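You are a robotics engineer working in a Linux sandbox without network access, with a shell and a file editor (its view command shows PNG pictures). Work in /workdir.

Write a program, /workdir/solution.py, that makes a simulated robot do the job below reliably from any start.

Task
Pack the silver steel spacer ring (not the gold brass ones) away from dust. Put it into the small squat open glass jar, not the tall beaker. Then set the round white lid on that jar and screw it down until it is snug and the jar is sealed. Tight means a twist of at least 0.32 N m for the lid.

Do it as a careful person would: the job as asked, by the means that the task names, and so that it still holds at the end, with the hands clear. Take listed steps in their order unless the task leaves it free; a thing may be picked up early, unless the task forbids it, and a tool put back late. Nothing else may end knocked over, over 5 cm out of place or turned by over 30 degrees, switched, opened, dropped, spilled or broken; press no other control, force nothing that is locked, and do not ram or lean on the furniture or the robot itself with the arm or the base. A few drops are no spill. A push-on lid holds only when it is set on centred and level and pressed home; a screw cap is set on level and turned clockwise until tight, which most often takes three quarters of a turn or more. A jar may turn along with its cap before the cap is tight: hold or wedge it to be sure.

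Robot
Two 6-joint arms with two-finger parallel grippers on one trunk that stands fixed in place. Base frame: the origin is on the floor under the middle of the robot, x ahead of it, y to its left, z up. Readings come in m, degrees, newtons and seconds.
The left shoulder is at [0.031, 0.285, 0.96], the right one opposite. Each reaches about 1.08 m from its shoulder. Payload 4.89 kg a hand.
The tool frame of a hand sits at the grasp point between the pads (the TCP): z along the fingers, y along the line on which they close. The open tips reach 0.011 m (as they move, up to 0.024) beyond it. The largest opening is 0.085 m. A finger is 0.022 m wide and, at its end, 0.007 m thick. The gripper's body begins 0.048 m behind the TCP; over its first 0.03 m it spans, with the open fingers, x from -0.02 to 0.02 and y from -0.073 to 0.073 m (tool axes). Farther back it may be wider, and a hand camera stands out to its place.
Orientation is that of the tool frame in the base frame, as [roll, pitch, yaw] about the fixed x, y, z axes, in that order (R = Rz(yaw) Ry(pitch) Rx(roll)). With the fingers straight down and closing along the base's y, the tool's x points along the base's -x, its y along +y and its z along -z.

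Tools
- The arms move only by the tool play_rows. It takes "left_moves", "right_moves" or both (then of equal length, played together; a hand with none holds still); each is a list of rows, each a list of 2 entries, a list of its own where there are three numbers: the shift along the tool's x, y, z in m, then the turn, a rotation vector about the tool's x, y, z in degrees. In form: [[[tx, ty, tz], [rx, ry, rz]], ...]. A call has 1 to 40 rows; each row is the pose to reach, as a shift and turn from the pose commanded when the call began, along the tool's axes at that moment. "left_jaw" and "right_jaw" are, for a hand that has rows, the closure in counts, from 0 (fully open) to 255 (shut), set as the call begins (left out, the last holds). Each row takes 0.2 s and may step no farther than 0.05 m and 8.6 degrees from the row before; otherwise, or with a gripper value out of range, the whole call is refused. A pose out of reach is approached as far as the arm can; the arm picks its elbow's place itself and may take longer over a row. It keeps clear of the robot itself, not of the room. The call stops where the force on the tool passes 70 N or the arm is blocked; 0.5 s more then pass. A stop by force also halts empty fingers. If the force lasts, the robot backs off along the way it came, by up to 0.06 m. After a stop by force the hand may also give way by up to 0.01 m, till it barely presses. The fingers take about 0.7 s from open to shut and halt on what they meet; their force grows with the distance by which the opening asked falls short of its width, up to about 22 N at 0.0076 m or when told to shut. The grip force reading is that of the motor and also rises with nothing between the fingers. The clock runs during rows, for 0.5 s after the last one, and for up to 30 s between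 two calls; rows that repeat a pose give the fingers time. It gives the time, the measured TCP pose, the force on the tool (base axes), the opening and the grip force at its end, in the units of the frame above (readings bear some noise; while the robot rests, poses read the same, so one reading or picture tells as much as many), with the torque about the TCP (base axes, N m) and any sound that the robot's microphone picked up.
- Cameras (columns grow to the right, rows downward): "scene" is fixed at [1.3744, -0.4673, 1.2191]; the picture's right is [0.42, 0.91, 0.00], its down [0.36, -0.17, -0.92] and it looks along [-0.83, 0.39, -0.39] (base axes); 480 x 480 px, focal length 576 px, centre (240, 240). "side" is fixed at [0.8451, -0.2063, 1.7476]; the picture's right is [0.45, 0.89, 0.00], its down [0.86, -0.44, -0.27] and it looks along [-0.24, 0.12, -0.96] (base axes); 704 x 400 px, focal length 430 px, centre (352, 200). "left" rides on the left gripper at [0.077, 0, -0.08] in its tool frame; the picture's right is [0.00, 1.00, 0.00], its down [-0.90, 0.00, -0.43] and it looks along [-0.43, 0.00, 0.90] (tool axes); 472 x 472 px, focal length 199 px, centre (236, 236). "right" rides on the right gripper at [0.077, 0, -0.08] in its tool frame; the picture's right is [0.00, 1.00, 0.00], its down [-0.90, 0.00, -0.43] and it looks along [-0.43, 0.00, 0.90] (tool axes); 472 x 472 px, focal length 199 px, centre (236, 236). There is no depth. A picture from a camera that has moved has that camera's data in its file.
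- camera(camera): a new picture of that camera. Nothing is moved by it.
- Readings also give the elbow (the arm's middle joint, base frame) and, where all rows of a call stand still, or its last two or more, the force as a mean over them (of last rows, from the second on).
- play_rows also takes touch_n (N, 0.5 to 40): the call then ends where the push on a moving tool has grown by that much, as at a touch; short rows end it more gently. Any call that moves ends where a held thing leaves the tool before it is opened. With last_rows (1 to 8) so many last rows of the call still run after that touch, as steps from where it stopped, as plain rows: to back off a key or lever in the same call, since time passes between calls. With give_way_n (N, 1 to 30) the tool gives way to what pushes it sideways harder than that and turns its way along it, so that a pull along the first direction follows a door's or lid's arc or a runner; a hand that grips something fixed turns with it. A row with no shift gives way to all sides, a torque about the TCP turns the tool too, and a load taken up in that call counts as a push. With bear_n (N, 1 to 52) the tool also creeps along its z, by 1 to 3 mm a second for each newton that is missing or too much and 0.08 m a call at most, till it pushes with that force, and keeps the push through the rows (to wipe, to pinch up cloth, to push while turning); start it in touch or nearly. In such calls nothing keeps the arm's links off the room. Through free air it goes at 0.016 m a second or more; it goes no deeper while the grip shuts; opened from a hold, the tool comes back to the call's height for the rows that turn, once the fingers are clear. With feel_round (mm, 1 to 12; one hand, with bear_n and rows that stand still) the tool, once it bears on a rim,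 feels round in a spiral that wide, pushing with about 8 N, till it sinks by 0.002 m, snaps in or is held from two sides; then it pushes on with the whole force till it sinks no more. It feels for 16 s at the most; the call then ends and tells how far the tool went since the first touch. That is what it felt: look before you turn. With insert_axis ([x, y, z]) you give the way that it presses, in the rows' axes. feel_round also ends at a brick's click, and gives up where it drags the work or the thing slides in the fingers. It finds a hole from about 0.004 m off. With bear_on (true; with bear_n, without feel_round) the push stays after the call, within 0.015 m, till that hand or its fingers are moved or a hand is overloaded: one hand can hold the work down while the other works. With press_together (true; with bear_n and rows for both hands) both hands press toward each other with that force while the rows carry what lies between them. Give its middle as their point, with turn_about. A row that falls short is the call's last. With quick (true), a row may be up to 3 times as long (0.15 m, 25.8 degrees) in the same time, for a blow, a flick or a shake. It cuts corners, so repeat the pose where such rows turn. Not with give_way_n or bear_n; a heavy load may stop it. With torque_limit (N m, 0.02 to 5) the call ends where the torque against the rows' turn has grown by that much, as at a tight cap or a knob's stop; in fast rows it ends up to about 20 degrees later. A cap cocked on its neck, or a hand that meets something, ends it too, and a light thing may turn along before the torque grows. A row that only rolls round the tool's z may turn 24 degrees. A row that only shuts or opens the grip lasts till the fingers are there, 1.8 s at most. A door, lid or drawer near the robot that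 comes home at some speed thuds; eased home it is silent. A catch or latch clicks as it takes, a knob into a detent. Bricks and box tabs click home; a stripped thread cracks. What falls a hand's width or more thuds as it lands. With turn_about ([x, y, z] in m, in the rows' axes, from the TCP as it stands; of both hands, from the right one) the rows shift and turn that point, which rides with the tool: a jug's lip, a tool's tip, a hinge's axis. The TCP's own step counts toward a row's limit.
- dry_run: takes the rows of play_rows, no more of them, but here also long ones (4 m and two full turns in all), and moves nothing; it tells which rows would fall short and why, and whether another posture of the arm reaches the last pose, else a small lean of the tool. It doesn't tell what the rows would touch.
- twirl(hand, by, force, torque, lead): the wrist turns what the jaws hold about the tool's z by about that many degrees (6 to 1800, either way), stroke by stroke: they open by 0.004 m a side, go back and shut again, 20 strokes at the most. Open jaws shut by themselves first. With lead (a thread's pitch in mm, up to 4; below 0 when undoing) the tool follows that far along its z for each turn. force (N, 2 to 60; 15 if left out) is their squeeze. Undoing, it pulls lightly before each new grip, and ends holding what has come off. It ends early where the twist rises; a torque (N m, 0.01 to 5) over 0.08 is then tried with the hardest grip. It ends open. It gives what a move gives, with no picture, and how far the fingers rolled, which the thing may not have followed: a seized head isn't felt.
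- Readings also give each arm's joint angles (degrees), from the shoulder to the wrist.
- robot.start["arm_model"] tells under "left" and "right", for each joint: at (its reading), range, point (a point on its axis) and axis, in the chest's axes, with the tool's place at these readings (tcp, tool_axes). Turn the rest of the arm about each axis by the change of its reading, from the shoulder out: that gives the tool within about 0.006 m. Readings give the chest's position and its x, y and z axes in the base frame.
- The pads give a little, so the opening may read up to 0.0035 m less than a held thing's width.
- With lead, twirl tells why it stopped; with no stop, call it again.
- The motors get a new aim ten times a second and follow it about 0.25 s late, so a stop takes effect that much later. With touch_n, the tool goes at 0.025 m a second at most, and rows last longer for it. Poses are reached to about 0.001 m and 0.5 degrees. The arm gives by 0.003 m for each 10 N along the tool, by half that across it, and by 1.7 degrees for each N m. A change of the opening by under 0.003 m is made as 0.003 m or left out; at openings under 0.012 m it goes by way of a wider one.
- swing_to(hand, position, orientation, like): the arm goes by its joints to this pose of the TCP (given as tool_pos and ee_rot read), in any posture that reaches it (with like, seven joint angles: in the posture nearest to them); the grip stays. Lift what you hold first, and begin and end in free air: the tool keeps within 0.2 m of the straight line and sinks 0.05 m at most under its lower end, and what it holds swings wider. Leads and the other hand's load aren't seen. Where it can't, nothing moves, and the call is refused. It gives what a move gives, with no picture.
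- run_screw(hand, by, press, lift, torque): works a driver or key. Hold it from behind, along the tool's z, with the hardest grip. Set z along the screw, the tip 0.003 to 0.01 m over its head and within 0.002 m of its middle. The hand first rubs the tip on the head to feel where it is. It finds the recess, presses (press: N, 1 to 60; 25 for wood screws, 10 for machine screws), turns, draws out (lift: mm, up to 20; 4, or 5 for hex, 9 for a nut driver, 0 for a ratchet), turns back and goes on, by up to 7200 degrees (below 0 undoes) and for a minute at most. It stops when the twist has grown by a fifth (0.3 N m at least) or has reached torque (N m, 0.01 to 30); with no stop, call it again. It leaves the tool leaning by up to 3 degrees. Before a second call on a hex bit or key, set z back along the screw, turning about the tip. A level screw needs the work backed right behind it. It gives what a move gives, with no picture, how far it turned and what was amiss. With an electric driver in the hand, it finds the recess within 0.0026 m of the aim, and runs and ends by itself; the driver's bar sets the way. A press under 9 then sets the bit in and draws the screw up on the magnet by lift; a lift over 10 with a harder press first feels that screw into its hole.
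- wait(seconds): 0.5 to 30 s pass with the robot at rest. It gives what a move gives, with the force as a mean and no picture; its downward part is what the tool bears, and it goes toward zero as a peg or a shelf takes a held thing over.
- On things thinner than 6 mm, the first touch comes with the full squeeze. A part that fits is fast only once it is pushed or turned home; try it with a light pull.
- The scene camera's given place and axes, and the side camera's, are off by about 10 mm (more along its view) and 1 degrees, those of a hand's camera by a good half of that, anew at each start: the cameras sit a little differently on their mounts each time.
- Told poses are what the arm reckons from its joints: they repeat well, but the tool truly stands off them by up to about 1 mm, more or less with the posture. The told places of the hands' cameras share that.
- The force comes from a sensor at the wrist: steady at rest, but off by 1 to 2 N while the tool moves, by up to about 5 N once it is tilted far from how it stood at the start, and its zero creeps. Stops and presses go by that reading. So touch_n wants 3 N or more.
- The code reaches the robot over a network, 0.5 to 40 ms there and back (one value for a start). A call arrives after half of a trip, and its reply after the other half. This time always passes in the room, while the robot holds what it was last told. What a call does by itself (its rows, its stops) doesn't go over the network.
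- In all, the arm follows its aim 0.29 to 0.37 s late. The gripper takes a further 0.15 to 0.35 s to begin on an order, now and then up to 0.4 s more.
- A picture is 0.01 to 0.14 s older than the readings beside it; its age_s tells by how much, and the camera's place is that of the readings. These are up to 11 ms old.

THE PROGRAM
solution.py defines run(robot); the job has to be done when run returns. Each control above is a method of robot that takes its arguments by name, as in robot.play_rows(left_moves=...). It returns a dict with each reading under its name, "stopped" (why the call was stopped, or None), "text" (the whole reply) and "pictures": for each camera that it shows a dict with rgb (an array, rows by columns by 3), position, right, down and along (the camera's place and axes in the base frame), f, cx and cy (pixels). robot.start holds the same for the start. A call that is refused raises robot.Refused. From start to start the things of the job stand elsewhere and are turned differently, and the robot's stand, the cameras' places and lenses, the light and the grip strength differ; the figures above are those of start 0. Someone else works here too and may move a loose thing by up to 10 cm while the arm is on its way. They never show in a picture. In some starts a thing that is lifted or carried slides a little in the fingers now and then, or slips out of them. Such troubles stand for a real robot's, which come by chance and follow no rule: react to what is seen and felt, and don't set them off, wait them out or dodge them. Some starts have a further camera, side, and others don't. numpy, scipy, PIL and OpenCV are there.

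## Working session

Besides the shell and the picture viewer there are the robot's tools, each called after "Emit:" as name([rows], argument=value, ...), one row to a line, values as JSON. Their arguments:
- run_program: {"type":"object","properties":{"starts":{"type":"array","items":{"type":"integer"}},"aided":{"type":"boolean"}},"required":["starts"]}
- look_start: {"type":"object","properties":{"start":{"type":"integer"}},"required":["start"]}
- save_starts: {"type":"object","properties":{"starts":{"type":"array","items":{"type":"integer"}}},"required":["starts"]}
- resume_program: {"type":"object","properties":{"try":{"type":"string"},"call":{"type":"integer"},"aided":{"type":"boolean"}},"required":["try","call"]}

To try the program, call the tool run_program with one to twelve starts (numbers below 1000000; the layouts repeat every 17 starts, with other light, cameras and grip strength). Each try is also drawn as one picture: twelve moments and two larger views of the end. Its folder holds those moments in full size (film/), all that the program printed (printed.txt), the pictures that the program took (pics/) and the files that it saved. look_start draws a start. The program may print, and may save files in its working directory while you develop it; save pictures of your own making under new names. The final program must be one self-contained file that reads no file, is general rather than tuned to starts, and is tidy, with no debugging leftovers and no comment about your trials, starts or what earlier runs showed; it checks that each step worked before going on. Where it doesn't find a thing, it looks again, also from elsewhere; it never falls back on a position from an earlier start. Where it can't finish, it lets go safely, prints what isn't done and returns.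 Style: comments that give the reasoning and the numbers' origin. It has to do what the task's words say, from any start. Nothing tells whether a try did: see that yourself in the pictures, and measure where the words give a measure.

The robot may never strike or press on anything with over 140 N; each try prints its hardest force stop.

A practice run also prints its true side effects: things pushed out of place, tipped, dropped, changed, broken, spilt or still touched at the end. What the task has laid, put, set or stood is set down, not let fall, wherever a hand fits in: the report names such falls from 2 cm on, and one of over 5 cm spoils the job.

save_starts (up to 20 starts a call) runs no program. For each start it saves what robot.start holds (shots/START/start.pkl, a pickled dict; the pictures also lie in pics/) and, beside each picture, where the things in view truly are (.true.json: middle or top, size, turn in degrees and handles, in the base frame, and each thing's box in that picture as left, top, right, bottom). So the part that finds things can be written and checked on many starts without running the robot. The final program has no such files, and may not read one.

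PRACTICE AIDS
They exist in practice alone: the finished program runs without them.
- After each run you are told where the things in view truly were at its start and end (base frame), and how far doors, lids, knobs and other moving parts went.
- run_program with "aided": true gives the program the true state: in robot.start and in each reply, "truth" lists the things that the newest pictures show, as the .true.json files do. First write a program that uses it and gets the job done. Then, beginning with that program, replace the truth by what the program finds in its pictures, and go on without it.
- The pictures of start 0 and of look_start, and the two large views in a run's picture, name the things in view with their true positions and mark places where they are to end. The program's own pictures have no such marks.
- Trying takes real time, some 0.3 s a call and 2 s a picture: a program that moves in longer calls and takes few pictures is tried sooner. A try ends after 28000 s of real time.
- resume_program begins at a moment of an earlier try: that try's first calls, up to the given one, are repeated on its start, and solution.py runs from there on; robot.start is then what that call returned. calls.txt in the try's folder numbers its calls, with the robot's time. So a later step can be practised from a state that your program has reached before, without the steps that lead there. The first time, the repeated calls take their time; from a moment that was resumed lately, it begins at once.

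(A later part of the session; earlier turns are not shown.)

View /workdir/v/m.png

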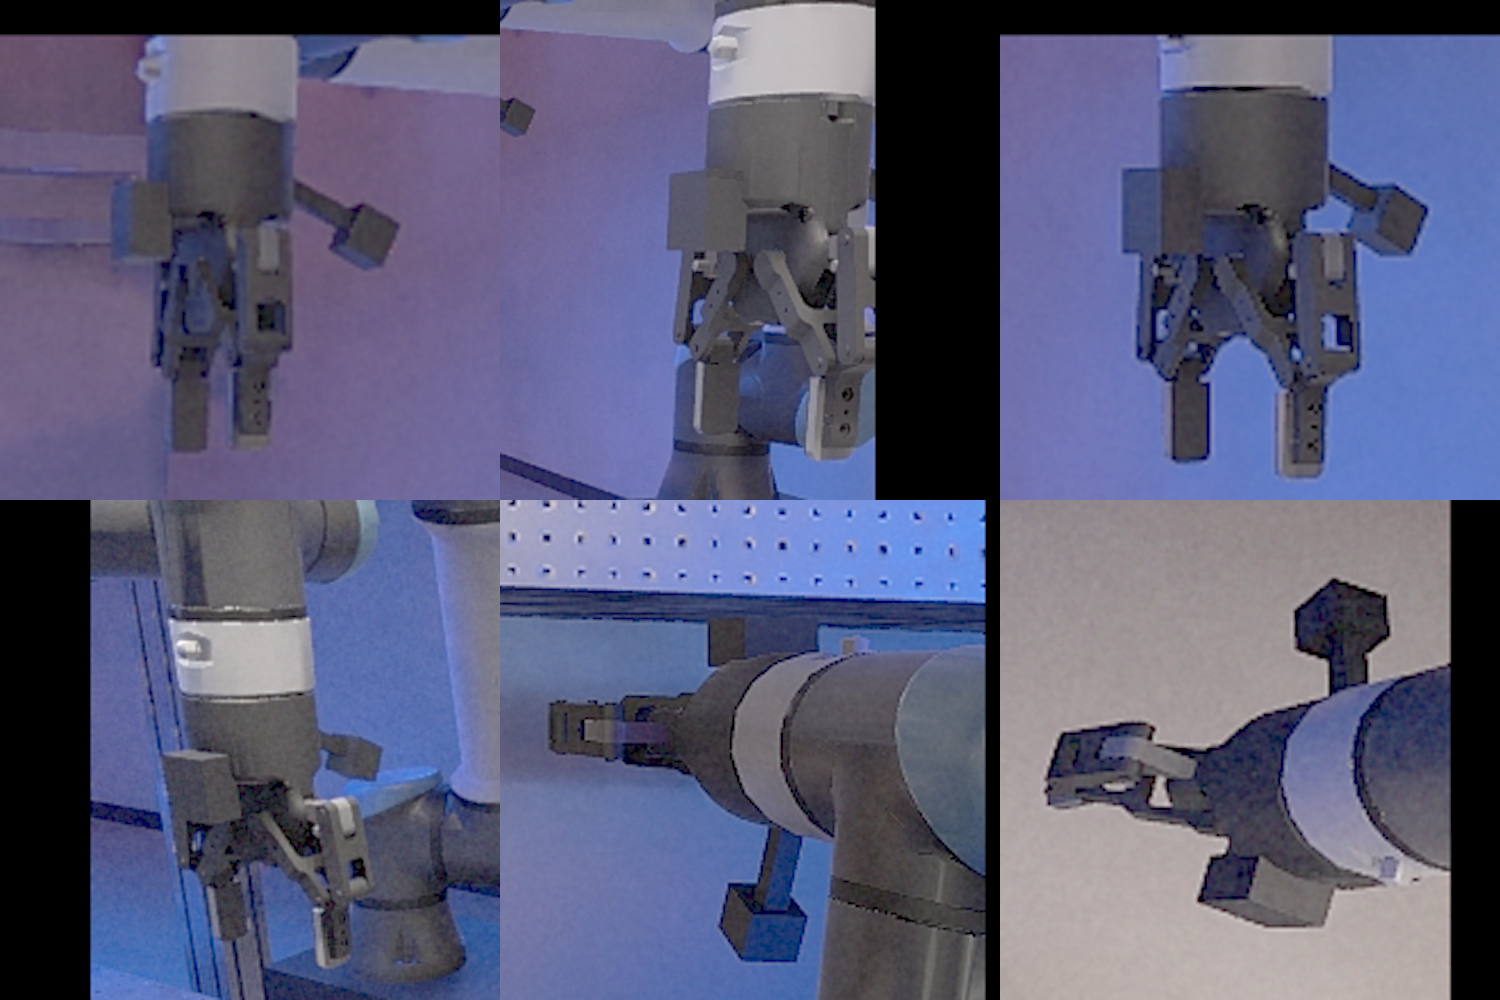

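```bash
cd /workdir; cat > exlib.py <<'EOF'
import numpy as np, pickle, time
from scipy.spatial.transform import Rotation as Rot
np.set_printoptions(precision=4,suppress=True,linewidth=200)
def pose(r,h):
    return np.array(r[h+'_tool_pos']), Rot.from_euler('xyz',r[h+'_ee_rot'],degrees=True).as_matrix()
def down(yaw,tilt=0,spin=0):
    return Rot.from_euler('ZYZ',[yaw,-tilt,spin],degrees=True).as_matrix()@np.diag([-1.,1,-1])
def truth(r):
    out={}
    for t in r['truth']:
        if t['name']=='lid' and t['size'][0]<0.04: continue
        out[t['name']]=t
    return out
class B:
    def __init__(s,robot): s.r=robot; s.last=robot.start; s.log=[]
    def rep(s,h,tag=''):
        L=s.last
        print(tag,h,'t',L['time'],'p',L[h+'_tool_pos'],L[h+'_ee_rot'],'F',L[h+'_ft_force'],'T',L[h+'_ft_torque'],'w',L[h+'_width'],L[h+'_grip_force'],L['stopped'],[l for l in L['text'].split('\n') if not l.startswith(('left','right','chest','time'))])
    def move(s,h,p,R,step=0.04,hold=0,rot=8,**kw):
        p0,R0=pose(s.last,h)
        d=R0.T@(np.array(p)-p0); w=Rot.from_matrix(R0.T@R).as_rotvec(degrees=True)
        n=int(max(1,np.ceil(np.linalg.norm(d)/step),np.ceil(np.linalg.norm(w)/rot)))
        rows=[[list(d*k/n),list(w*k/n)] for k in range(1,n+1)]
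        rows+=[rows[-1]]*hold
        s.last=s.r.play_rows(**{h+'_moves':rows},**kw)
        s.rep(h,'move '+str(np.round(p,4)))
        return s.last
    def jaw(s,h,c,n=1):
        s.last=s.r.play_rows(**{h+'_moves':[[[0,0,0],[0,0,0]]]*n,h+'_jaw':c}); s.rep(h,'jaw %d'%c)
    def shot(s,c,show=()):
        r=s.r.camera(camera=c); 
        s.log.append((c,dict(r['pictures'][c]),pose(s.last,c) if c in('left','right') else None,r.get('truth')))
        if 'truth' in r:
            for n,t in truth(r).items():
                if n in ('lid','steel spacer','crystal jar'): print('   TRUTH',{k:v for k,v in t.items() if k not in('box','size')})
        return r
EOF
cat exlib.py > solution.py; cat >> solution.py <<'EOF'
def run(robot):
    b=B(robot)
    T=truth(robot.start)
    j=np.array(T['crystal jar']['centre']); sp=np.array(T['steel spacer']['centre'])
    h='right'
    b.move(h,[sp[0],sp[1]+0.1,0.9],down(0))
    for c in (0,40,80,120,160,200,255,140):
        b.jaw(h,c)
        if c in(0,120,160,255):
            b.move(h,[sp[0],sp[1]+0.1,0.795],down(0))
            b.move(h,[sp[0],sp[1]+0.1,0.76],down(0),step=0.002,touch_n=4)
            b.move(h,[sp[0],sp[1]+0.1,0.81],down(0))
    b.move(h,[sp[0],sp[1],0.81],down(0))
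    b.move(h,[sp[0],sp[1],0.760+0.006+0.023],down(0),step=0.01)
    b.jaw(h,255); b.shot(h)
    b.move(h,[sp[0],sp[1],0.90],down(0)); b.shot(h)
    b.move(h,[j[0],j[1],0.90],down(0)); b.shot(h)
    b.move(h,[j[0],j[1],0.85],down(0)); b.shot(h); b.shot('scene')
    b.move(h,[j[0],j[1],0.79],down(0),step=0.002,touch_n=4); b.shot(h); b.shot('scene')
    b.jaw(h,160); b.shot(h);b.shot('scene')
    b.move(h,[j[0],j[1],0.90],down(0)); b.shot(h)
    pickle.dump(b.log,open('log.pkl','wb'))
EOF
```

```text
(no output)
```

Emit:
run_program(starts=[0], aided=true)

```text
start 0: the program ran to its end; ended at 46 s after 40 calls; force stops 0; side effects: none; picture: runs/003_start0/film.png
truly, at the start (base frame, m): steel spacer middle [0.814, -0.4, 0.765], turned 159.0 degrees; crystal jar middle [0.73, 0.132, 0.786], turned -114.0 degrees
truly, at the end (base frame, m): steel spacer middle [0.729, 0.133, 0.769], turned 169.0 degrees; crystal jar middle [0.73, 0.132, 0.786], turned -114.0 degrees; lid middle [0.9, -0.07, 0.766], turned -90.0 degrees; thumbscrew middle [1.008, 0.133, 0.775], turned -90.0 degrees; thumbscrew middle [1.008, 0.087, 0.775], turned -90.0 degrees; screw tray middle [1.02, 0.1, 0.771], turned -90.0 degrees; thumbscrew middle [1.032, 0.11, 0.775], turned -90.0 degrees; long optical post middle [1.01, -0.02, 0.803], turned -90.0 degrees; thumbscrew middle [1.032, 0.064, 0.775], turned -90.0 degrees; lab beaker middle [1.035, 0.29, 0.807], turned -90.0 degrees; short optical post middle [1.01, -0.06, 0.791], turned -90.0 degrees; post rack middle [1.01, -0.08, 0.773], turned -90.0 degrees; lid middle [1.035, 0.385, 0.943], turned -90.0 degrees; freshly glued glass cube middle [1.09, 0.02, 0.775], turned -105.0 degrees; wiping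 sponge middle [1.11, 0.135, 0.776]; deionised water bottle middle [1.035, 0.385, 0.854], turned -90.0 degrees
truly, parts that move: upper mirror knob turns from 0 (shut) to 120 (open) degrees: 0 at the start, 0 to 0 on the way, 0 at the end; lower mirror knob turns from 0 (shut) to 120 (open) degrees: 0 at the start, 0 to 0 on the way, 0 at the end; waveplate lever turns from 0 (shut) to 46 (open) degrees: -0 at the start, -0 to -0 on the way, -0 at the end; filter wheel turns from 0 (shut) to 270 (open) degrees: 0 at the start, 0 to 0 on the way, 0 at the end
move [0.73  0.132 0.79 ] right t 43.7 p [0.7289, 0.1322, 0.8369] [179.8, -0.1, 180.0] F [0.3, 0.3, 0.9] T [-0.06, 0.03, 0.0] w 0.0244 21.3 stopped in row 9 (right hand): the force on the tool changed by as much as was asked; the commanded pose now lies on the row's line, as far along as the tool got ["stopped in row 9 (right hand): the force on the tool changed by as much as was asked; the commanded pose now lies on the row's line, as far along as the tool got"]
   TRUTH {'name': 'steel spacer', 'centre': [0.729, 0.132, 0.814], 'yaw': 160.0, 'tilt': 0, 'foot_top_z': [0.808, 0.82]}
   TRUTH {'name': 'crystal jar', 'centre': [0.73, 0.132, 0.786], 'yaw': -114.0, 'tilt': 0, 'foot_top_z': [0.76, 0.813]}
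   TRUTH {'name': 'lid', 'centre': [0.9, -0.07, 0.766], 'yaw': -90.0, 'tilt': 0, 'foot_top_z': [0.76, 0.773]}
   TRUTH {'name': 'steel spacer', 'centre': [0.729, 0.132, 0.814], 'yaw': 160.0, 'tilt': 0, 'foot_top_z': [0.808, 0.82]}
   TRUTH {'name': 'crystal jar', 'centre': [0.73, 0.132, 0.786], 'yaw': -114.0, 'tilt': 0, 'foot_top_z': [0.76, 0.813]}
   TRUTH {'name': 'lid', 'centre': [0.9, -0.07, 0.766], 'yaw': -90.0, 'tilt': 0, 'foot_top_z': [0.76, 0.773]}
jaw 160 right t 45.0 p [0.7289, 0.1322, 0.8368] [179.8, -0.2, 180.0] F [0.1, 0.1, 0.4] T [-0.02, 0.0, -0.01] w 0.0316 0.1 None []
   TRUTH {'name': 'steel spacer', 'centre': [0.729, 0.133, 0.769], 'yaw': 169.0, 'tilt': 0, 'foot_top_z': [0.764, 0.775]}
   TRUTH {'name': 'crystal jar', 'centre': [0.73, 0.132, 0.786], 'yaw': -114.0, 'tilt': 0, 'foot_top_z': [0.76, 0.813]}
   TRUTH {'name': 'lid', 'centre': [0.9, -0.07, 0.766], 'yaw': -90.0, 'tilt': 0, 'foot_top_z': [0.76, 0.773]}
   TRUTH {'name': 'steel spacer', 'centre': [0.729, 0.133, 0.769], 'yaw': 169.0, 'tilt': 0, 'foot_top_z': [0.764, 0.775]}
   TRUTH {'name': 'crystal jar', 'centre': [0.73, 0.132, 0.786], 'yaw': -114.0, 'tilt': 0, 'foot_top_z': [0.76, 0.813]}
   TRUTH {'name': 'lid', 'centre': [0.9, -0.07, 0.766], 'yaw': -90.0, 'tilt': 0, 'foot_top_z': [0.76, 0.773]}
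move [0.73  0.132 0.9  ] right t 46.1 p [0.7302, 0.1327, 0.9] [-179.9, -0.1, 179.9] F [0.3, 0.3, -0.4] T [-0.03, 0.06, 0.0] w 0.0316 0.1 None []
   TRUTH {'name': 'steel spacer', 'centre': [0.729, 0.133, 0.769], 'yaw': 169.0, 'tilt': 0, 'foot_top_z': [0.764, 0.775]}
   TRUTH {'name': 'crystal jar', 'centre': [0.73, 0.132, 0.786], 'yaw': -114.0, 'tilt': 0, 'foot_top_z': [0.76, 0.813]}
   TRUTH {'name': 'lid', 'centre': [0.9, -0.07, 0.766], 'yaw': -90.0, 'tilt': 0, 'foot_top_z': [0.76, 0.773]}
```

```bash
cd /workdir; cat $(ls -d runs/* | tail -1)/printed.txt
```

```text
move [ 0.814 -0.3    0.9  ] right t 2.5 p [0.8138, -0.2993, 0.9003] [-180.0, -0.2, -180.0] F [-0.2, 0.4, 0.5] T [-0.08, -0.03, 0.0] w 0.0852 0.0 None []
jaw 0 right t 3.3 p [0.8137, -0.2997, 0.9001] [-180.0, 0.0, 180.0] F [-0.2, -0.3, 0.0] T [0.02, -0.03, 0.01] w 0.0852 0.0 None []
move [ 0.814 -0.3    0.795] right t 4.5 p [0.8148, -0.2999, 0.7947] [-180.0, 0.0, 180.0] F [0.0, 0.1, 0.1] T [-0.02, 0.0, 0.01] w 0.0852 0.0 None []
move [ 0.814 -0.3    0.76 ] right t 8.1 p [0.814, -0.3, 0.7707] [-180.0, 0.0, 180.0] F [0.2, -0.1, 0.8] T [0.04, 0.04, 0.01] w 0.0852 0.1 stopped in row 15 (right hand): the force on the tool changed by as much as was asked; the commanded pose now lies on the row's line, as far along as the tool got ["stopped in row 15 (right hand): the force on the tool changed by as much as was asked; the commanded pose now lies on the row's line, as far along as the tool got"]
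move [ 0.814 -0.3    0.81 ] right t 9.0 p [0.8142, -0.2999, 0.81] [-180.0, 0.1, 180.0] F [0.2, 0.0, -0.1] T [-0.01, 0.03, -0.02] w 0.0852 0.1 None []
jaw 40 right t 10.2 p [0.8142, -0.2998, 0.8103] [-180.0, 0.1, 180.0] F [0.0, -0.2, -0.3] T [0.03, 0.01, -0.01] w 0.072 0.0 None []
jaw 80 right t 11.4 p [0.8142, -0.2998, 0.8103] [-180.0, 0.1, 180.0] F [-0.1, 0.0, -0.5] T [0.0, -0.01, -0.01] w 0.058 0.1 None []
jaw 120 right t 12.7 p [0.8142, -0.2998, 0.8103] [-180.0, 0.1, 180.0] F [0.1, -0.3, -0.6] T [0.04, 0.01, -0.02] w 0.0452 0.1 None []
move [ 0.814 -0.3    0.795] right t 13.5 p [0.8137, -0.3008, 0.7949] [-180.0, 0.1, 180.0] F [0.4, -0.2, -0.1] T [0.02, 0.07, 0.01] w 0.0452 0.1 None []
move [ 0.814 -0.3    0.76 ] right t 15.9 p [0.8142, -0.3003, 0.7817] [-180.0, 0.0, 180.0] F [-0.3, 0.0, 0.2] T [-0.01, -0.01, 0.0] w 0.0452 0.1 stopped in row 9 (right hand): the force on the tool changed by as much as was asked; the commanded pose now lies on the row's line, as far along as the tool got ["stopped in row 9 (right hand): the force on the tool changed by as much as was asked; the commanded pose now lies on the row's line, as far along as the tool got"]
move [ 0.814 -0.3    0.81 ] right t 16.7 p [0.8141, -0.2995, 0.8099] [-180.0, 0.1, 180.0] F [0.3, -0.5, 0.0] T [0.04, 0.04, -0.02] w 0.0452 0.0 None []
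jaw 160 right t 18.0 p [0.8141, -0.2994, 0.8102] [-180.0, 0.1, 180.0] F [-0.2, -0.4, -0.2] T [0.03, -0.03, -0.02] w 0.032 0.0 None []
move [ 0.814 -0.3    0.795] right t 18.8 p [0.8134, -0.3004, 0.7947] [179.8, -0.3, 180.0] F [-0.4, 0.1, 0.0] T [-0.02, -0.07, 0.01] w 0.032 0.3 None []
move [ 0.814 -0.3    0.76 ] right t 20.9 p [0.8134, -0.3001, 0.7834] [179.8, -0.3, 180.0] F [-0.2, 0.5, 0.7] T [-0.06, 0.04, -0.01] w 0.032 0.0 stopped in row 8 (right hand): the force on the tool changed by as much as was asked; the commanded pose now lies on the row's line, as far along as the tool got ["stopped in row 8 (right hand): the force on the tool changed by as much as was asked; the commanded pose now lies on the row's line, as far along as the tool got"]
move [ 0.814 -0.3    0.81 ] right t 21.8 p [0.8146, -0.2999, 0.8094] [180.0, 0.2, 180.0] F [0.5, 0.0, -0.5] T [0.0, 0.07, 0.0] w 0.032 0.1 None []
jaw 200 right t 23.0 p [0.8146, -0.2999, 0.8096] [180.0, 0.2, 180.0] F [0.1, -0.1, 0.1] T [0.01, 0.02, -0.01] w 0.018 0.0 None []
jaw 255 right t 24.4 p [0.8146, -0.2999, 0.8096] [180.0, 0.2, 180.0] F [0.1, -0.1, -0.1] T [0.01, 0.02, 0.0] w 0.0 17.2 None []
move [ 0.814 -0.3    0.795] right t 25.3 p [0.8138, -0.3005, 0.7954] [180.0, 0.2, 180.0] F [0.4, -0.1, 0.3] T [0.01, 0.07, 0.01] w 0.0 16.9 None []
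move [ 0.814 -0.3    0.76 ] right t 27.5 p [0.8137, -0.3002, 0.7838] [-179.5, -0.1, 180.0] F [-0.4, -0.1, 1.1] T [-0.01, -0.02, 0.0] w 0.0 17.4 stopped in row 8 (right hand): the force on the tool changed by as much as was asked; the commanded pose now lies on the row's line, as far along as the tool got ["stopped in row 8 (right hand): the force on the tool changed by as much as was asked; the commanded pose now lies on the row's line, as far along as the tool got"]
move [ 0.814 -0.3    0.81 ] right t 28.4 p [0.8138, -0.2996, 0.8097] [179.9, 0.0, -180.0] F [0.0, 0.3, -0.1] T [-0.03, 0.01, 0.0] w 0.0 16.8 None []
jaw 140 right t 29.8 p [0.8141, -0.2996, 0.8102] [179.8, 0.0, -180.0] F [0.1, 0.4, -0.1] T [-0.04, 0.02, -0.01] w 0.0388 0.1 None []
move [ 0.814 -0.4    0.81 ] right t 31.0 p [0.8139, -0.4005, 0.8101] [179.7, 0.0, -180.0] F [-0.2, -0.5, 0.3] T [0.05, -0.02, 0.0] w 0.0388 0.0 None []
move [ 0.814 -0.4    0.789] right t 32.3 p [0.8142, -0.3997, 0.7884] [-179.7, -0.3, -180.0] F [-0.1, -0.1, -0.1] T [0.02, -0.01, 0.0] w 0.0388 0.1 None []
jaw 255 right t 33.7 p [0.8143, -0.3997, 0.7884] [-179.7, -0.3, -180.0] F [0.0, 0.0, 0.0] T [0.0, -0.01, 0.0] w 0.0244 21.8 None []
   TRUTH {'name': 'steel spacer', 'centre': [0.814, -0.4, 0.766], 'yaw': 160.0, 'tilt': 0, 'foot_top_z': [0.76, 0.771]}
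   TRUTH {'name': 'crystal jar', 'centre': [0.73, 0.132, 0.786], 'yaw': -114.0, 'tilt': 0, 'foot_top_z': [0.76, 0.813]}
   TRUTH {'name': 'lid', 'centre': [0.9, -0.07, 0.766], 'yaw': -90.0, 'tilt': 0, 'foot_top_z': [0.76, 0.773]}
move [ 0.814 -0.4    0.9  ] right t 35.0 p [0.8129, -0.4002, 0.8997] [180.0, 0.2, 179.9] F [0.2, -0.2, -0.2] T [0.03, 0.02, 0.0] w 0.0244 22.0 None []
   TRUTH {'name': 'steel spacer', 'centre': [0.813, -0.4, 0.877], 'yaw': 160.0, 'tilt': 1, 'foot_top_z': [0.871, 0.883]}
   TRUTH {'name': 'crystal jar', 'centre': [0.73, 0.132, 0.786], 'yaw': -114.0, 'tilt': 0, 'foot_top_z': [0.76, 0.813]}
   TRUTH {'name': 'lid', 'centre': [0.9, -0.07, 0.766], 'yaw': -90.0, 'tilt': 0, 'foot_top_z': [0.76, 0.773]}
move [0.73  0.132 0.9  ] right t 39.3 p [0.7302, 0.1316, 0.9004] [180.0, 0.3, 179.9] F [0.2, -0.2, -0.3] T [0.02, 0.03, 0.0] w 0.0244 21.7 None []
   TRUTH {'name': 'steel spacer', 'centre': [0.73, 0.131, 0.878], 'yaw': 160.0, 'tilt': 1, 'foot_top_z': [0.872, 0.883]}
   TRUTH {'name': 'crystal jar', 'centre': [0.73, 0.132, 0.786], 'yaw': -114.0, 'tilt': 0, 'foot_top_z': [0.76, 0.813]}
   TRUTH {'name': 'lid', 'centre': [0.9, -0.07, 0.766], 'yaw': -90.0, 'tilt': 0, 'foot_top_z': [0.76, 0.773]}
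move [0.73  0.132 0.85 ] right t 41.3 p [0.729, 0.1322, 0.8503] [179.8, -0.1, 179.9] F [0.1, -0.2, 0.1] T [0.03, 0.01, 0.0] w 0.0244 21.4 None []
   TRUTH {'name': 'steel spacer', 'centre': [0.729, 0.132, 0.828], 'yaw': 160.0, 'tilt': 0, 'foot_top_z': [0.822, 0.833]}
   TRUTH {'name': 'crystal jar', 'centre': [0.73, 0.132, 0.786], 'yaw': -114.0, 'tilt': 0, 'foot_top_z': [0.76, 0.813]}
   TRUTH {'name': 'lid', 'centre': [0.9, -0.07, 0.766], 'yaw': -90.0, 'tilt': 0, 'foot_top_z': [0.76, 0.773]}
   TRUTH {'name': 'steel spacer', 'centre': [0.729, 0.132, 0.828], 'yaw': 160.0, 'tilt': 0, 'foot_top_z': [0.822, 0.833]}
   TRUTH {'name': 'crystal jar', 'centre': [0.73, 0.132, 0.786], 'yaw': -114.0, 'tilt': 0, 'foot_top_z': [0.76, 0.813]}
   TRUTH {'name': 'lid', 'centre': [0.9, -0.07, 0.766], 'yaw': -90.0, 'tilt': 0, 'foot_top_z': [0.76, 0.773]}
move [0.73  0.132 0.79 ] right t 43.7 p [0.7289, 0.1322, 0.8369] [179.8, -0.1, 180.0] F [0.3, 0.3, 0.9] T [-0.06, 0.03, 0.0] w 0.0244 21.3 stopped in row 9 (right hand): the force on the tool changed by as much as was asked; the commanded pose now lies on the row's line, as far along as the tool got ["stopped in row 9 (right hand): the force on the tool changed by as much as was asked; the commanded pose now lies on the row's line, as far along as the tool got"]
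   TRUTH {'name': 'steel spacer', 'centre': [0.729, 0.132, 0.814], 'yaw': 160.0, 'tilt': 0, 'foot_top_z': [0.808, 0.82]}
   TRUTH {'name': 'crystal jar', 'centre': [0.73, 0.132, 0.786], 'yaw': -114.0, 'tilt': 0, 'foot_top_z': [0.76, 0.813]}
   TRUTH {'name': 'lid', 'centre': [0.9, -0.07, 0.766], 'yaw': -90.0, 'tilt': 0, 'foot_top_z': [0.76, 0.773]}
   TRUTH {'name': 'steel spacer', 'centre': [0.729, 0.132, 0.814], 'yaw': 160.0, 'tilt': 0, 'foot_top_z': [0.808, 0.82]}
   TRUTH {'name': 'crystal jar', 'centre': [0.73, 0.132, 0.786], 'yaw': -114.0, 'tilt': 0, 'foot_top_z': [0.76, 0.813]}
   TRUTH {'name': 'lid', 'centre': [0.9, -0.07, 0.766], 'yaw': -90.0, 'tilt': 0, 'foot_top_z': [0.76, 0.773]}
jaw 160 right t 45.0 p [0.7289, 0.1322, 0.8368] [179.8, -0.2, 180.0] F [0.1, 0.1, 0.4] T [-0.02, 0.0, -0.01] w 0.0316 0.1 None []
   TRUTH {'name': 'steel spacer', 'centre': [0.729, 0.133, 0.769], 'yaw': 169.0, 'tilt': 0, 'foot_top_z': [0.764, 0.775]}
   TRUTH {'name': 'crystal jar', 'centre': [0.73, 0.132, 0.786], 'yaw': -114.0, 'tilt': 0, 'foot_top_z': [0.76, 0.813]}
   TRUTH {'name': 'lid', 'centre': [0.9, -0.07, 0.766], 'yaw': -90.0, 'tilt': 0, 'foot_top_z': [0.76, 0.773]}
   TRUTH {'name': 'steel spacer', 'centre': [0.729, 0.133, 0.769], 'yaw': 169.0, 'tilt': 0, 'foot_top_z': [0.764, 0.775]}
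   TRUTH {'name': 'crystal jar', 'centre': [0.73, 0.132, 0.786], 'yaw': -114.0, 'tilt': 0, 'foot_top_z': [0.76, 0.813]}
   TRUTH {'name': 'lid', 'centre': [0.9, -0.07, 0.766], 'yaw': -90.0, 'tilt': 0, 'foot_top_z': [0.76, 0.773]}
move [0.73  0.132 0.9  ] right t 46.1 p [0.7302, 0.1327, 0.9] [-179.9, -0.1, 179.9] F [0.3, 0.3, -0.4] T [-0.03, 0.06, 0.0] w 0.0316 0.1 None []
   TRUTH {'name': 'steel spacer', 'centre': [0.729, 0.133, 0.769], 'yaw': 169.0, 'tilt': 0, 'foot_top_z': [0.764, 0.775]}
   TRUTH {'name': 'crystal jar', 'centre': [0.73, 0.132, 0.786], 'yaw': -114.0, 'tilt': 0, 'foot_top_z': [0.76, 0.813]}
   TRUTH {'name': 'lid', 'centre': [0.9, -0.07, 0.766], 'yaw': -90.0, 'tilt': 0, 'foot_top_z': [0.76, 0.773]}
```

```bash
cd /workdir; python3 - <<'EOF'
s=open('exlib.py').read()
s=s.replace("""L['stopped'],[l for l in L['text'].split('\\n') if not l.startswith(('left','right','chest','time'))])""","""[l[:170] for l in L['text'].split('\\n') if not l.startswith(('left','right','chest','time'))])""")
s=s.replace("""            for n,t in truth(r).items():
                if n in ('lid','steel spacer','crystal jar'): print('   TRUTH',{k:v for k,v in t.items() if k not in('box','size')})""","""            print('   TRUTH',[(n,t['centre'],t['yaw'],t['tilt']) for n,t in truth(r).items() if n in ('lid','crystal jar')])""")
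s=s.replace("        return s.last\n","""        return s.last
    def spin(s,h,deg,step=8,dz=0,**kw):
        n=int(np.ceil(abs(deg)/step))
        s.last=s.r.play_rows(**{h+'_moves':[[[0,0,dz*k/n],[0,0,deg*k/n]] for k in range(1,n+1)]},**kw); s.rep(h,'spin %d'%deg)
""",1)
open('exlib.py','w').write(s)
EOF
cat exlib.py > solution.py; cat >> solution.py <<'EOF'
def run(robot):
    b=B(robot)
    j=np.array([0.73,0.132]); l=np.array([0.9,-0.07])
    h='right'
    b.move(h,[l[0],l[1],0.83],down(0),right_jaw=60)
    b.move(h,[l[0],l[1],0.787],down(0),step=0.01)
    b.jaw(h,255); b.shot(h)
    b.move(h,[l[0],l[1],0.87],down(0)); b.shot(h)
    b.move(h,[j[0],j[1],0.87],down(60)); b.shot(h)
    b.move(h,[j[0],j[1],0.845],down(60)); b.shot(h); b.shot('scene')
    b.move(h,[j[0],j[1],0.80],down(60),step=0.002,touch_n=4); b.shot(h); b.shot('scene')
    for k in range(4):
        b.spin(h,40,step=5,bear_n=8,torque_limit=0.3); b.shot('scene')
    b.last=robot.twirl(hand=h,by=360,force=40,torque=0.4,lead=3); b.rep(h,'twirl'); print(b.last['text']);b.shot('scene')
    b.move(h,[j[0],j[1],0.90],down(0)); b.shot(h)
    pickle.dump(b.log,open('log.pkl','wb'))
EOF
cat runs/003_start0/calls.txt | tail -3
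```

```text
38 45.0 s camera
39 46.1 s play_rows
40 46.1 s camera
```

Emit:
resume_program(try="003_start0", call=39, aided=true)

```text
start 0: the program ran to its end; ended at 102 s after 26 calls; force stops 0; side effects: none; picture: runs/004_start0/film.png
truly, at the start (base frame, m): steel spacer middle [0.814, -0.4, 0.765], turned 159.0 degrees; crystal jar middle [0.73, 0.132, 0.786], turned -114.0 degrees
truly, at the end (base frame, m): steel spacer middle [0.73, 0.133, 0.769], turned 101.0 degrees; crystal jar middle [0.729, 0.132, 0.786], turned 178.0 degrees; lid middle [0.729, 0.132, 0.812], turned 170.0 degrees; thumbscrew middle [1.008, 0.133, 0.775], turned -90.0 degrees; thumbscrew middle [1.008, 0.087, 0.775], turned -90.0 degrees; screw tray middle [1.02, 0.1, 0.771], turned -90.0 degrees; thumbscrew middle [1.032, 0.11, 0.775], turned -90.0 degrees; long optical post middle [1.01, -0.02, 0.803], turned -90.0 degrees; thumbscrew middle [1.032, 0.064, 0.775], turned -90.0 degrees; short optical post middle [1.01, -0.06, 0.791], turned -90.0 degrees; lab beaker middle [1.035, 0.29, 0.807], turned -90.0 degrees; post rack middle [1.01, -0.08, 0.773], turned -90.0 degrees; freshly glued glass cube middle [1.09, 0.02, 0.775], turned -105.0 degrees; lid middle [1.035, 0.385, 0.943], turned -90.0 degrees; wiping sponge middle [1.11, 0.135, 0.776]; deionised water bottle middle [1.035, 0.385, 0.854], turned -90.0 degrees
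truly, parts that move: upper mirror knob turns from 0 (shut) to 120 (open) degrees: 0 at the start, 0 to 0 on the way, 0 at the end; lower mirror knob turns from 0 (shut) to 120 (open) degrees: 0 at the start, 0 to 0 on the way, 0 at the end; waveplate lever turns from 0 (shut) to 46 (open) degrees: -0 at the start, -0 to -0 on the way, -0 at the end; filter wheel turns from 0 (shut) to 270 (open) degrees: 0 at the start, 0 to 0 on the way, 0 at the end
 as was asked; the commanded pose now lies on the row's line, as far along as the tool got"]
   TRUTH [('crystal jar', [0.73, 0.131, 0.787], -114.0, 0), ('lid', [0.73, 0.131, 0.813], -30.0, 0)]
   TRUTH [('crystal jar', [0.73, 0.131, 0.787], -114.0, 0), ('lid', [0.73, 0.131, 0.813], -30.0, 0)]
spin 40 right t 60.7 p [0.731, 0.1319, 0.8336] [-179.7, 0.6, -159.8] F [1.0, 0.0, 7.8] T [-0.02, 0.01, 0.04] w 0.0436 21.5 []
   TRUTH [('crystal jar', [0.731, 0.132, 0.786], -132.0, 0), ('lid', [0.731, 0.132, 0.813], -70.0, 0)]
spin 40 right t 62.9 p [0.731, 0.1319, 0.8334] [-179.9, 0.3, 160.2] F [0.8, -0.8, 7.9] T [-0.2, 0.01, 0.04] w 0.0436 21.5 []
   TRUTH [('crystal jar', [0.73, 0.132, 0.786], -151.0, 0), ('lid', [0.73, 0.132, 0.812], -110.0, 0)]
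spin 40 right t 65.2 p [0.7308, 0.1314, 0.8333] [179.5, 0.2, 120.1] F [1.2, -1.0, 8.6] T [-0.08, 0.14, 0.03] w 0.0436 21.2 []
   TRUTH [('crystal jar', [0.731, 0.132, 0.787], -168.0, 1), ('lid', [0.731, 0.132, 0.812], -150.0, 1)]
spin 40 right t 67.5 p [0.7308, 0.1314, 0.8329] [179.7, 0.0, 80.2] F [0.7, -1.4, 8.2] T [-0.01, 0.1, 0.03] w 0.0436 21.4 []
   TRUTH [('crystal jar', [0.731, 0.132, 0.787], 178.0, 1), ('lid', [0.731, 0.132, 0.812], 170.0, 1)]
twirl right t 98.9 p [0.7293, 0.1304, 0.8332] [-179.9, 0.3, 80.1] F [0.4, -0.1, 0.2] T [0.01, 0.05, -0.01] w 0.0648 0.0 ['fingers rolled: 360.0', 'strokes: 3']
time: 98.9
left_tool_pos: [0.5303, 0.1817, 1.0844]
left_ee_rot: [180.0, 0.0, 180.0]
left_ft_force: [-0.6, 0.2, -0.1]
left_mean force: [-0.59, 0.24, 0.01]
left_ft_torque: [-0.01, -0.08, -0.02]
left_width: 0.0852
left_grip_force: 0.1
left_joint angles: [12.1, 3.0, 0.0, 95.5, 98.5, 90.0, 12.1]
left_elbow: [0.0799, 0.409, 1.384]
right_tool_pos: [0.7293, 0.1304, 0.8332]
right_ee_rot: [-179.9, 0.3, 80.1]
right_ft_force: [0.4, -0.1, 0.2]
right_mean force: [0.18, -0.11, 0.13]
right_ft_torque: [0.01, 0.05, -0.01]
right_width: 0.0648
right_grip_force: 0.0
right_joint angles: [30.6, 61.8, 0.0, 40.7, 102.3, 90.1, 130.5]
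right_elbow: [0.379, -0.223, 1.161]
chest position: [0.0, -0.0001, 0.9599]
chest axes: [[1.0, 0.0, 0.0], [0.0, 1.0, 0.0], [0.0, 0.0, 1.0]]
fingers rolled: 360.0
strokes: 3
   TRUTH [('crystal jar', [0.729, 0.132, 0.786], 178.0, 0), ('lid', [0.729, 0.132, 0.812], 170.0, 0)]
move [0.73  0.132 0.9  ] right t 102.2 p [0.7299, 0.132, 0.9] [179.7, 0.4, 180.0] F [-0.2, -0.3, 0.0] T [0.06, -0.02, -0.01] w 0.0648 0.1 []
   TRUTH [('crystal jar', [0.729, 0.132, 0.786], 178.0, 0), ('lid', [0.729, 0.132, 0.812], 170.0, 0)]
```

```bash
cd /workdir; head -22 $(ls -d runs/* | tail -1)/printed.txt
```

```text
move [ 0.9  -0.07  0.83] right t 48.3 p [0.9012, -0.0699, 0.8307] [-179.9, -0.1, -179.6] F [0.2, 0.0, -0.2] T [0.01, 0.03, 0.0] w 0.0656 0.1 []
move [ 0.9   -0.07   0.787] right t 49.9 p [0.9008, -0.0695, 0.7875] [180.0, 0.3, -180.0] F [0.2, -0.4, 0.4] T [0.06, 0.02, 0.01] w 0.0656 0.1 []
jaw 255 right t 51.8 p [0.9007, -0.0693, 0.7877] [180.0, 0.3, -180.0] F [0.3, 0.0, 0.2] T [0.0, 0.04, 0.01] w 0.0436 22.0 []
   TRUTH [('crystal jar', [0.73, 0.132, 0.786], -114.0, 0), ('lid', [0.9, -0.069, 0.767], -90.0, 0)]
move [ 0.9  -0.07  0.87] right t 53.1 p [0.8997, -0.0705, 0.87] [-179.9, 0.0, -180.0] F [0.0, -0.1, -0.1] T [0.01, 0.0, -0.01] w 0.0436 22.2 []
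   TRUTH [('crystal jar', [0.73, 0.132, 0.786], -114.0, 0), ('lid', [0.899, -0.07, 0.849], -90.0, 0)]
move [0.73  0.132 0.87 ] right t 55.3 p [0.7301, 0.133, 0.8697] [179.6, -0.1, -120.2] F [0.7, -0.2, -0.2] T [0.04, 0.11, 0.0] w 0.0436 21.6 []
   TRUTH [('crystal jar', [0.73, 0.132, 0.786], -114.0, 0), ('lid', [0.73, 0.133, 0.849], -30.0, 1)]
move [0.73  0.132 0.845] right t 56.2 p [0.7304, 0.1316, 0.8455] [-179.7, 0.0, -119.8] F [-0.1, -0.1, -0.5] T [0.02, 0.0, 0.0] w 0.0436 21.7 []
   TRUTH [('crystal jar', [0.73, 0.132, 0.786], -114.0, 0), ('lid', [0.73, 0.131, 0.824], -30.0, 0)]
   TRUTH [('crystal jar', [0.73, 0.132, 0.786], -114.0, 0), ('lid', [0.73, 0.131, 0.824], -30.0, 0)]
move [0.73  0.132 0.8  ] right t 58.4 p [0.7305, 0.1311, 0.8341] [-179.8, 0.1, -119.8] F [-0.1, -0.2, 0.5] T [0.03, -0.04, -0.01] w 0.0436 22.1 ["stopped in row 8 (right hand): the force on the tool changed by as much as was asked; the commanded pose now lies on the row's line, as far along as the tool got"]
   TRUTH [('crystal jar', [0.73, 0.131, 0.787], -114.0, 0), ('lid', [0.73, 0.131, 0.813], -30.0, 0)]
   TRUTH [('crystal jar', [0.73, 0.131, 0.787], -114.0, 0), ('lid', [0.73, 0.131, 0.813], -30.0, 0)]
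spin 40 right t 60.7 p [0.731, 0.1319, 0.8336] [-179.7, 0.6, -159.8] F [1.0, 0.0, 7.8] T [-0.02, 0.01, 0.04] w 0.0436 21.5 []
   TRUTH [('crystal jar', [0.731, 0.132, 0.786], -132.0, 0), ('lid', [0.731, 0.132, 0.813], -70.0, 0)]
spin 40 right t 62.9 p [0.731, 0.1319, 0.8334] [-179.9, 0.3, 160.2] F [0.8, -0.8, 7.9] T [-0.2, 0.01, 0.04] w 0.0436 21.5 []
   TRUTH [('crystal jar', [0.73, 0.132, 0.786], -151.0, 0), ('lid', [0.73, 0.132, 0.812], -110.0, 0)]
spin 40 right t 65.2 p [0.7308, 0.1314, 0.8333] [179.5, 0.2, 120.1] F [1.2, -1.0, 8.6] T [-0.08, 0.14, 0.03] w 0.0436 21.2 []
   TRUTH [('crystal jar', [0.731, 0.132, 0.787], -168.0, 1), ('lid', [0.731, 0.132, 0.812], -150.0, 1)]
spin 40 right t 67.5 p [0.7308, 0.1314, 0.8329] [179.7, 0.0, 80.2] F [0.7, -1.4, 8.2] T [-0.01, 0.1, 0.03] w 0.0436 21.4 []
   TRUTH [('crystal jar', [0.731, 0.132, 0.787], 178.0, 1), ('lid', [0.731, 0.132, 0.812], 170.0, 1)]
```

```bash
cd /workdir; cat >> exlib.py <<'EOF'
def ik(h,p,R,flip=1):
    s=1 if h=='right' else -1
    z=R[:,2]; W=np.array(p)-0.242*z-np.array([0.06,-0.42*s,0.96])
    psi=np.arctan2(W[1],W[0])-np.arcsin(s*0.134/np.hypot(W[0],W[1]))
    f=np.array([np.cos(psi),np.sin(psi),0]); n=np.array([-f[1],f[0],0])
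    q6=flip*np.arccos(s*z@n); pp=np.arctan2(-flip*z@f,-flip*z[2])
    d5=f*np.cos(pp)-np.array([0,0,np.sin(pp)])
    w=W-0.1*d5; a,u=w@f,w[2]
    c=(a*a+u*u-.425**2-.392**2)/(2*.425*.392)
    if abs(c)>1: return None
    q4=np.arccos(c); q2=np.arctan2(a,u)-np.arctan2(.392*np.sin(q4),.425+.392*c)
    q5=(np.degrees(q2+q4-pp)+76)%360-76
    q7=s*np.arctan2(np.cross(z,-d5)@R[:,0],-d5@R[:,0])
    q=np.degrees([s*psi,q2,0,q4,0,q6,q7]); q[4]=q5
    return q
def swing(b,h,p,R,flip):
    q=ik(h,p,R,flip); print('want',q)
    b.last=b.r.swing_to(hand=h,position=list(p),orientation=list(Rot.from_matrix(R).as_euler('xyz',degrees=True)),like=list(q)); b.rep(h,'swing'); print(b.last[h+'_joint angles'])
EOF
cat exlib.py > solution.py; cat >> solution.py <<'EOF'
def run(robot):
    b=B(robot); h='left'
    for hh in('left','right'): print(ik(hh,*pose(b.last,hh)),b.last[hh+'_joint angles'])
    swing(b,h,[0.75,0.2,1.05],down(0,60,180),-1); b.shot('scene')
    b.move(h,[0.92,0.2,0.87],down(0,60,180),left_jaw=98)
    for t in (60,70,80,90):
        b.move(h,[0.92,0.2,0.84],down(0,t,180))
        b.move(h,[0.92,0.2,0.76],down(0,t,180),step=0.004,touch_n=5)
        if t==70: b.shot('scene'); b.shot('side'); b.shot('left')
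        b.move(h,[0.92,0.2,0.84],down(0,t,180))
    b.move(h,[0.75,0.2,1.05],down(0,60,180))
    swing(b,h,[0.75,0.2,1.05],down(0,0,0),1)
    for t in (30,45,55):
        b.move(h,[0.92,0.2,0.86],down(0,t,0))
        b.move(h,[0.92,0.2,0.76],down(0,t,0),step=0.004,touch_n=5)
        b.move(h,[0.92,0.2,0.86],down(0,t,0))
EOF
```

```text
(no output)
```

Emit:
run_program(starts=[0])

```text
start 0: the program ran to its end; ended at 57 s after 29 calls; force stops 0; side effects: none; picture: runs/005_start0/film.png
truly, at the start (base frame, m): steel spacer middle [0.814, -0.4, 0.765], turned 159.0 degrees; crystal jar middle [0.73, 0.132, 0.786], turned -114.0 degrees
truly, at the end (base frame, m): steel spacer middle [0.814, -0.4, 0.765], turned 159.0 degrees; crystal jar middle [0.73, 0.132, 0.786], turned -114.0 degrees; thumbscrew middle [1.008, 0.133, 0.775], turned -90.0 degrees; lab beaker middle [1.035, 0.29, 0.807], turned -90.0 degrees; thumbscrew middle [1.008, 0.087, 0.775], turned -90.0 degrees; thumbscrew middle [1.032, 0.11, 0.775], turned -90.0 degrees; screw tray middle [1.02, 0.1, 0.771], turned -90.0 degrees; thumbscrew middle [1.032, 0.064, 0.775], turned -90.0 degrees; wiping sponge middle [1.11, 0.135, 0.776]; deionised water bottle middle [1.035, 0.385, 0.854], turned -90.0 degrees; acrylic cleaner dish middle [1.121, 0.263, 0.772], turned -90.0 degrees; lid middle [1.035, 0.385, 0.943], turned -90.0 degrees; long optical post middle [1.01, -0.02, 0.803], turned -90.0 degrees; freshly glued glass cube middle [1.09, 0.02, 0.775], turned -105.0 degrees; short optical post middle [1.01, -0.06, 0.791], turned -90.0 degrees; lid middle [0.9, -0.07, 0.766], turned -90.0 degrees
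4] [176.4, -89.5, 3.8] F [-2.2, 4.2, 4.5] T [0.04, 0.6, -0.56] w 0.0524 0.0 ["stopped in row 10 (left hand): the force on the tool changed by as much as was asked; the commanded pose now lies on the row's line, as far along as the tool got"]
move [0.92 0.2  0.84] left t 28.4 p [0.9196, 0.2008, 0.8398] [2.2, -89.4, 178.0] F [-2.3, 4.2, 3.6] T [0.04, 0.51, -0.59] w 0.0524 0.0 []
move [0.75 0.2  1.05] left t 30.4 p [0.7503, 0.2001, 1.0505] [180.0, -59.8, -0.2] F [-1.4, 3.0, 2.7] T [-0.2, 0.24, -0.33] w 0.0524 0.1 []
want [ 7.0218 31.3245  0.     63.2187 94.5432 90.      7.0218]
swing left t 34.9 p [0.7505, 0.2003, 1.0498] [-179.9, 0.1, -180.0] F [-0.6, 0.1, -0.3] T [-0.01, -0.08, 0.0] w 0.0524 0.1 []
[6.9, 31.3, 0.0, 63.3, 94.7, 89.9, 7.0]
move [0.92 0.2  0.86] left t 37.0 p [0.9189, 0.1999, 0.8601] [179.8, 29.8, -179.9] F [-0.8, 1.3, 1.8] T [-0.16, 0.03, -0.1] w 0.0524 0.0 []
move [0.92 0.2  0.76] left t 42.0 p [0.9202, 0.2002, 0.7835] [179.9, 29.9, 179.6] F [-1.3, 1.2, 2.6] T [-0.14, 0.02, -0.08] w 0.0524 0.7 ["stopped in row 23 (left hand): the force on the tool changed by as much as was asked; the commanded pose now lies on the row's line, as far along as the tool got"]
move [0.92 0.2  0.86] left t 43.1 p [0.9198, 0.2001, 0.8592] [-179.9, 30.3, -179.7] F [-0.7, 1.9, 1.1] T [-0.19, 0.02, -0.13] w 0.0524 0.0 []
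move [0.92 0.2  0.86] left t 44.1 p [0.9202, 0.1995, 0.8606] [-180.0, 44.7, -179.9] F [-0.7, 2.6, 1.9] T [-0.25, 0.12, -0.25] w 0.0524 0.0 []
move [0.92 0.2  0.76] left t 49.1 p [0.9205, 0.2001, 0.7822] [-179.9, 45.1, 179.9] F [-1.0, 2.4, 3.2] T [-0.23, 0.17, -0.24] w 0.0524 0.1 ["stopped in row 22 (left hand): the force on the tool changed by as much as was asked; the commanded pose now lies on the row's line, as far along as the tool got"]
move [0.92 0.2  0.86] left t 50.1 p [0.9197, 0.2003, 0.8596] [-179.8, 45.0, 179.9] F [-1.4, 2.4, 2.2] T [-0.22, 0.1, -0.22] w 0.0524 0.1 []
move [0.92 0.2  0.86] left t 51.2 p [0.9191, 0.1998, 0.8613] [179.7, 55.0, -180.0] F [-1.3, 2.8, 2.5] T [-0.2, 0.18, -0.33] w 0.0524 0.0 []
move [0.92 0.2  0.76] left t 56.1 p [0.92, 0.1995, 0.783] [179.7, 54.9, 180.0] F [-1.0, 2.9, 3.3] T [-0.24, 0.29, -0.33] w 0.0524 0.1 ["stopped in row 22 (left hand): the force on the tool changed by as much as was asked; the commanded pose now lies on the row's line, as far along as the tool got"]
move [0.92 0.2  0.86] left t 57.2 p [0.9203, 0.2006, 0.8598] [-179.5, 54.9, -179.9] F [-1.2, 2.7, 2.3] T [-0.19, 0.18, -0.29] w 0.0524 0.0 []
```

```bash
cd /workdir; grep -v "0.8[46]\] left" $(ls -d runs/* | tail -1)/printed.txt | cut -c1-170 | head -14
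```

```text
[12.1388  2.9799  0.     95.5325 98.5124 90.     12.1388] [12.1, 3.0, 0.0, 95.5, 98.5, 90.0, 12.1]
[-2.2387  1.7611  0.     91.9246 93.6857 90.     -2.2387] [-2.2, 1.8, 0.0, 91.9, 93.7, 90.0, -2.2]
want [  9.9141  25.0083   0.      77.9468 -17.4196 -98.575    4.9944]
swing left t 4.5 p [0.7496, 0.2001, 1.0498] [-179.7, -59.9, -0.4] F [-1.2, 2.7, 2.9] T [-0.16, 0.29, -0.31] w 0.0852 0.0 []
[9.9, 25.0, 0.0, 78.0, -17.5, -98.5, 4.8]
move [0.92 0.2  0.87] left t 6.6 p [0.9206, 0.1998, 0.871] [180.0, -60.1, -0.1] F [-1.5, 3.3, 3.5] T [-0.22, 0.33, -0.39] w 0.0524 0.0 []
move [0.92 0.2  0.76] left t 11.5 p [0.92, 0.1993, 0.7798] [-180.0, -60.2, -0.1] F [-1.1, 3.2, 4.6] T [-0.19, 0.3, -0.35] w 0.0524 0.2 ["stopped in row 17 (left hand): th
move [0.92 0.2  0.76] left t 17.7 p [0.9197, 0.1993, 0.7809] [-179.5, -69.7, -0.3] F [-1.6, 3.2, 3.8] T [-0.16, 0.44, -0.39] w 0.0524 0.0 ["stopped in row 18 (left hand):
move [0.92 0.2  0.76] left t 23.0 p [0.9199, 0.2002, 0.7978] [179.8, -80.0, 0.0] F [-1.8, 3.8, 3.6] T [-0.06, 0.46, -0.49] w 0.0524 0.1 ["stopped in row 13 (left hand): t
move [0.92 0.2  0.76] left t 27.6 p [0.9202, 0.1994, 0.8124] [176.4, -89.5, 3.8] F [-2.2, 4.2, 4.5] T [0.04, 0.6, -0.56] w 0.0524 0.0 ["stopped in row 10 (left hand): the
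move [0.75 0.2  1.05] left t 30.4 p [0.7503, 0.2001, 1.0505] [180.0, -59.8, -0.2] F [-1.4, 3.0, 2.7] T [-0.2, 0.24, -0.33] w 0.0524 0.1 []
want [ 7.0218 31.3245  0.     63.2187 94.5432 90.      7.0218]
swing left t 34.9 p [0.7505, 0.2003, 1.0498] [-179.9, 0.1, -180.0] F [-0.6, 0.1, -0.3] T [-0.01, -0.08, 0.0] w 0.0524 0.1 []
[6.9, 31.3, 0.0, 63.3, 94.7, 89.9, 7.0]
```

```bash
cd /workdir; cat exlib.py > solution.py; cat >> solution.py <<'EOF'
def run(robot):
    b=B(robot)
    j=np.array([0.73,0.132]); l=np.array([0.9,-0.07])
    h='right'; az=-45; y0=az+180
    b.move(h,[l[0],l[1],0.83],down(0),right_jaw=60)
    b.move(h,[l[0],l[1],0.787],down(0),step=0.01)
    b.jaw(h,255)
    b.move(h,[l[0],l[1],0.87],down(0))
    b.move(h,[0.82,-0.05,0.87],down(y0+40))
    R=down(az,70,180); c=np.array([*j,0.781]); p=c-0.013*R[:,2]
    swing(b,'left',p-0.1*R[:,2]+[0,0,0.2],R,-1)
    b.move('left',p-0.07*R[:,2],R); b.shot('left')
    b.move('left',p,R,step=0.01,hold=2); b.shot('left')
    b.jaw('left',255); b.shot('left'); b.shot('scene')
    b.move(h,[j[0],j[1],0.87],down(y0+40)); b.shot(h)
    b.move(h,[j[0],j[1],0.845],down(y0+40),step=0.01,hold=2); b.shot(h); b.shot('scene'); b.shot('side')
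    b.move(h,[j[0],j[1],0.80],down(y0+40),step=0.002,touch_n=4); b.shot(h); b.shot('scene')
    for k in range(6):
        b.spin(h,80,step=4,bear_n=6,torque_limit=0.1); b.rep('left'); b.shot('scene')
        if b.last['stopped']: break
        b.jaw(h,90); p,R=pose(b.last,h); b.move(h,p,down(y0+40)); b.jaw(h,255)
    pickle.dump(b.log,open('log.pkl','wb'))
EOF
```

```text
(no output)
```

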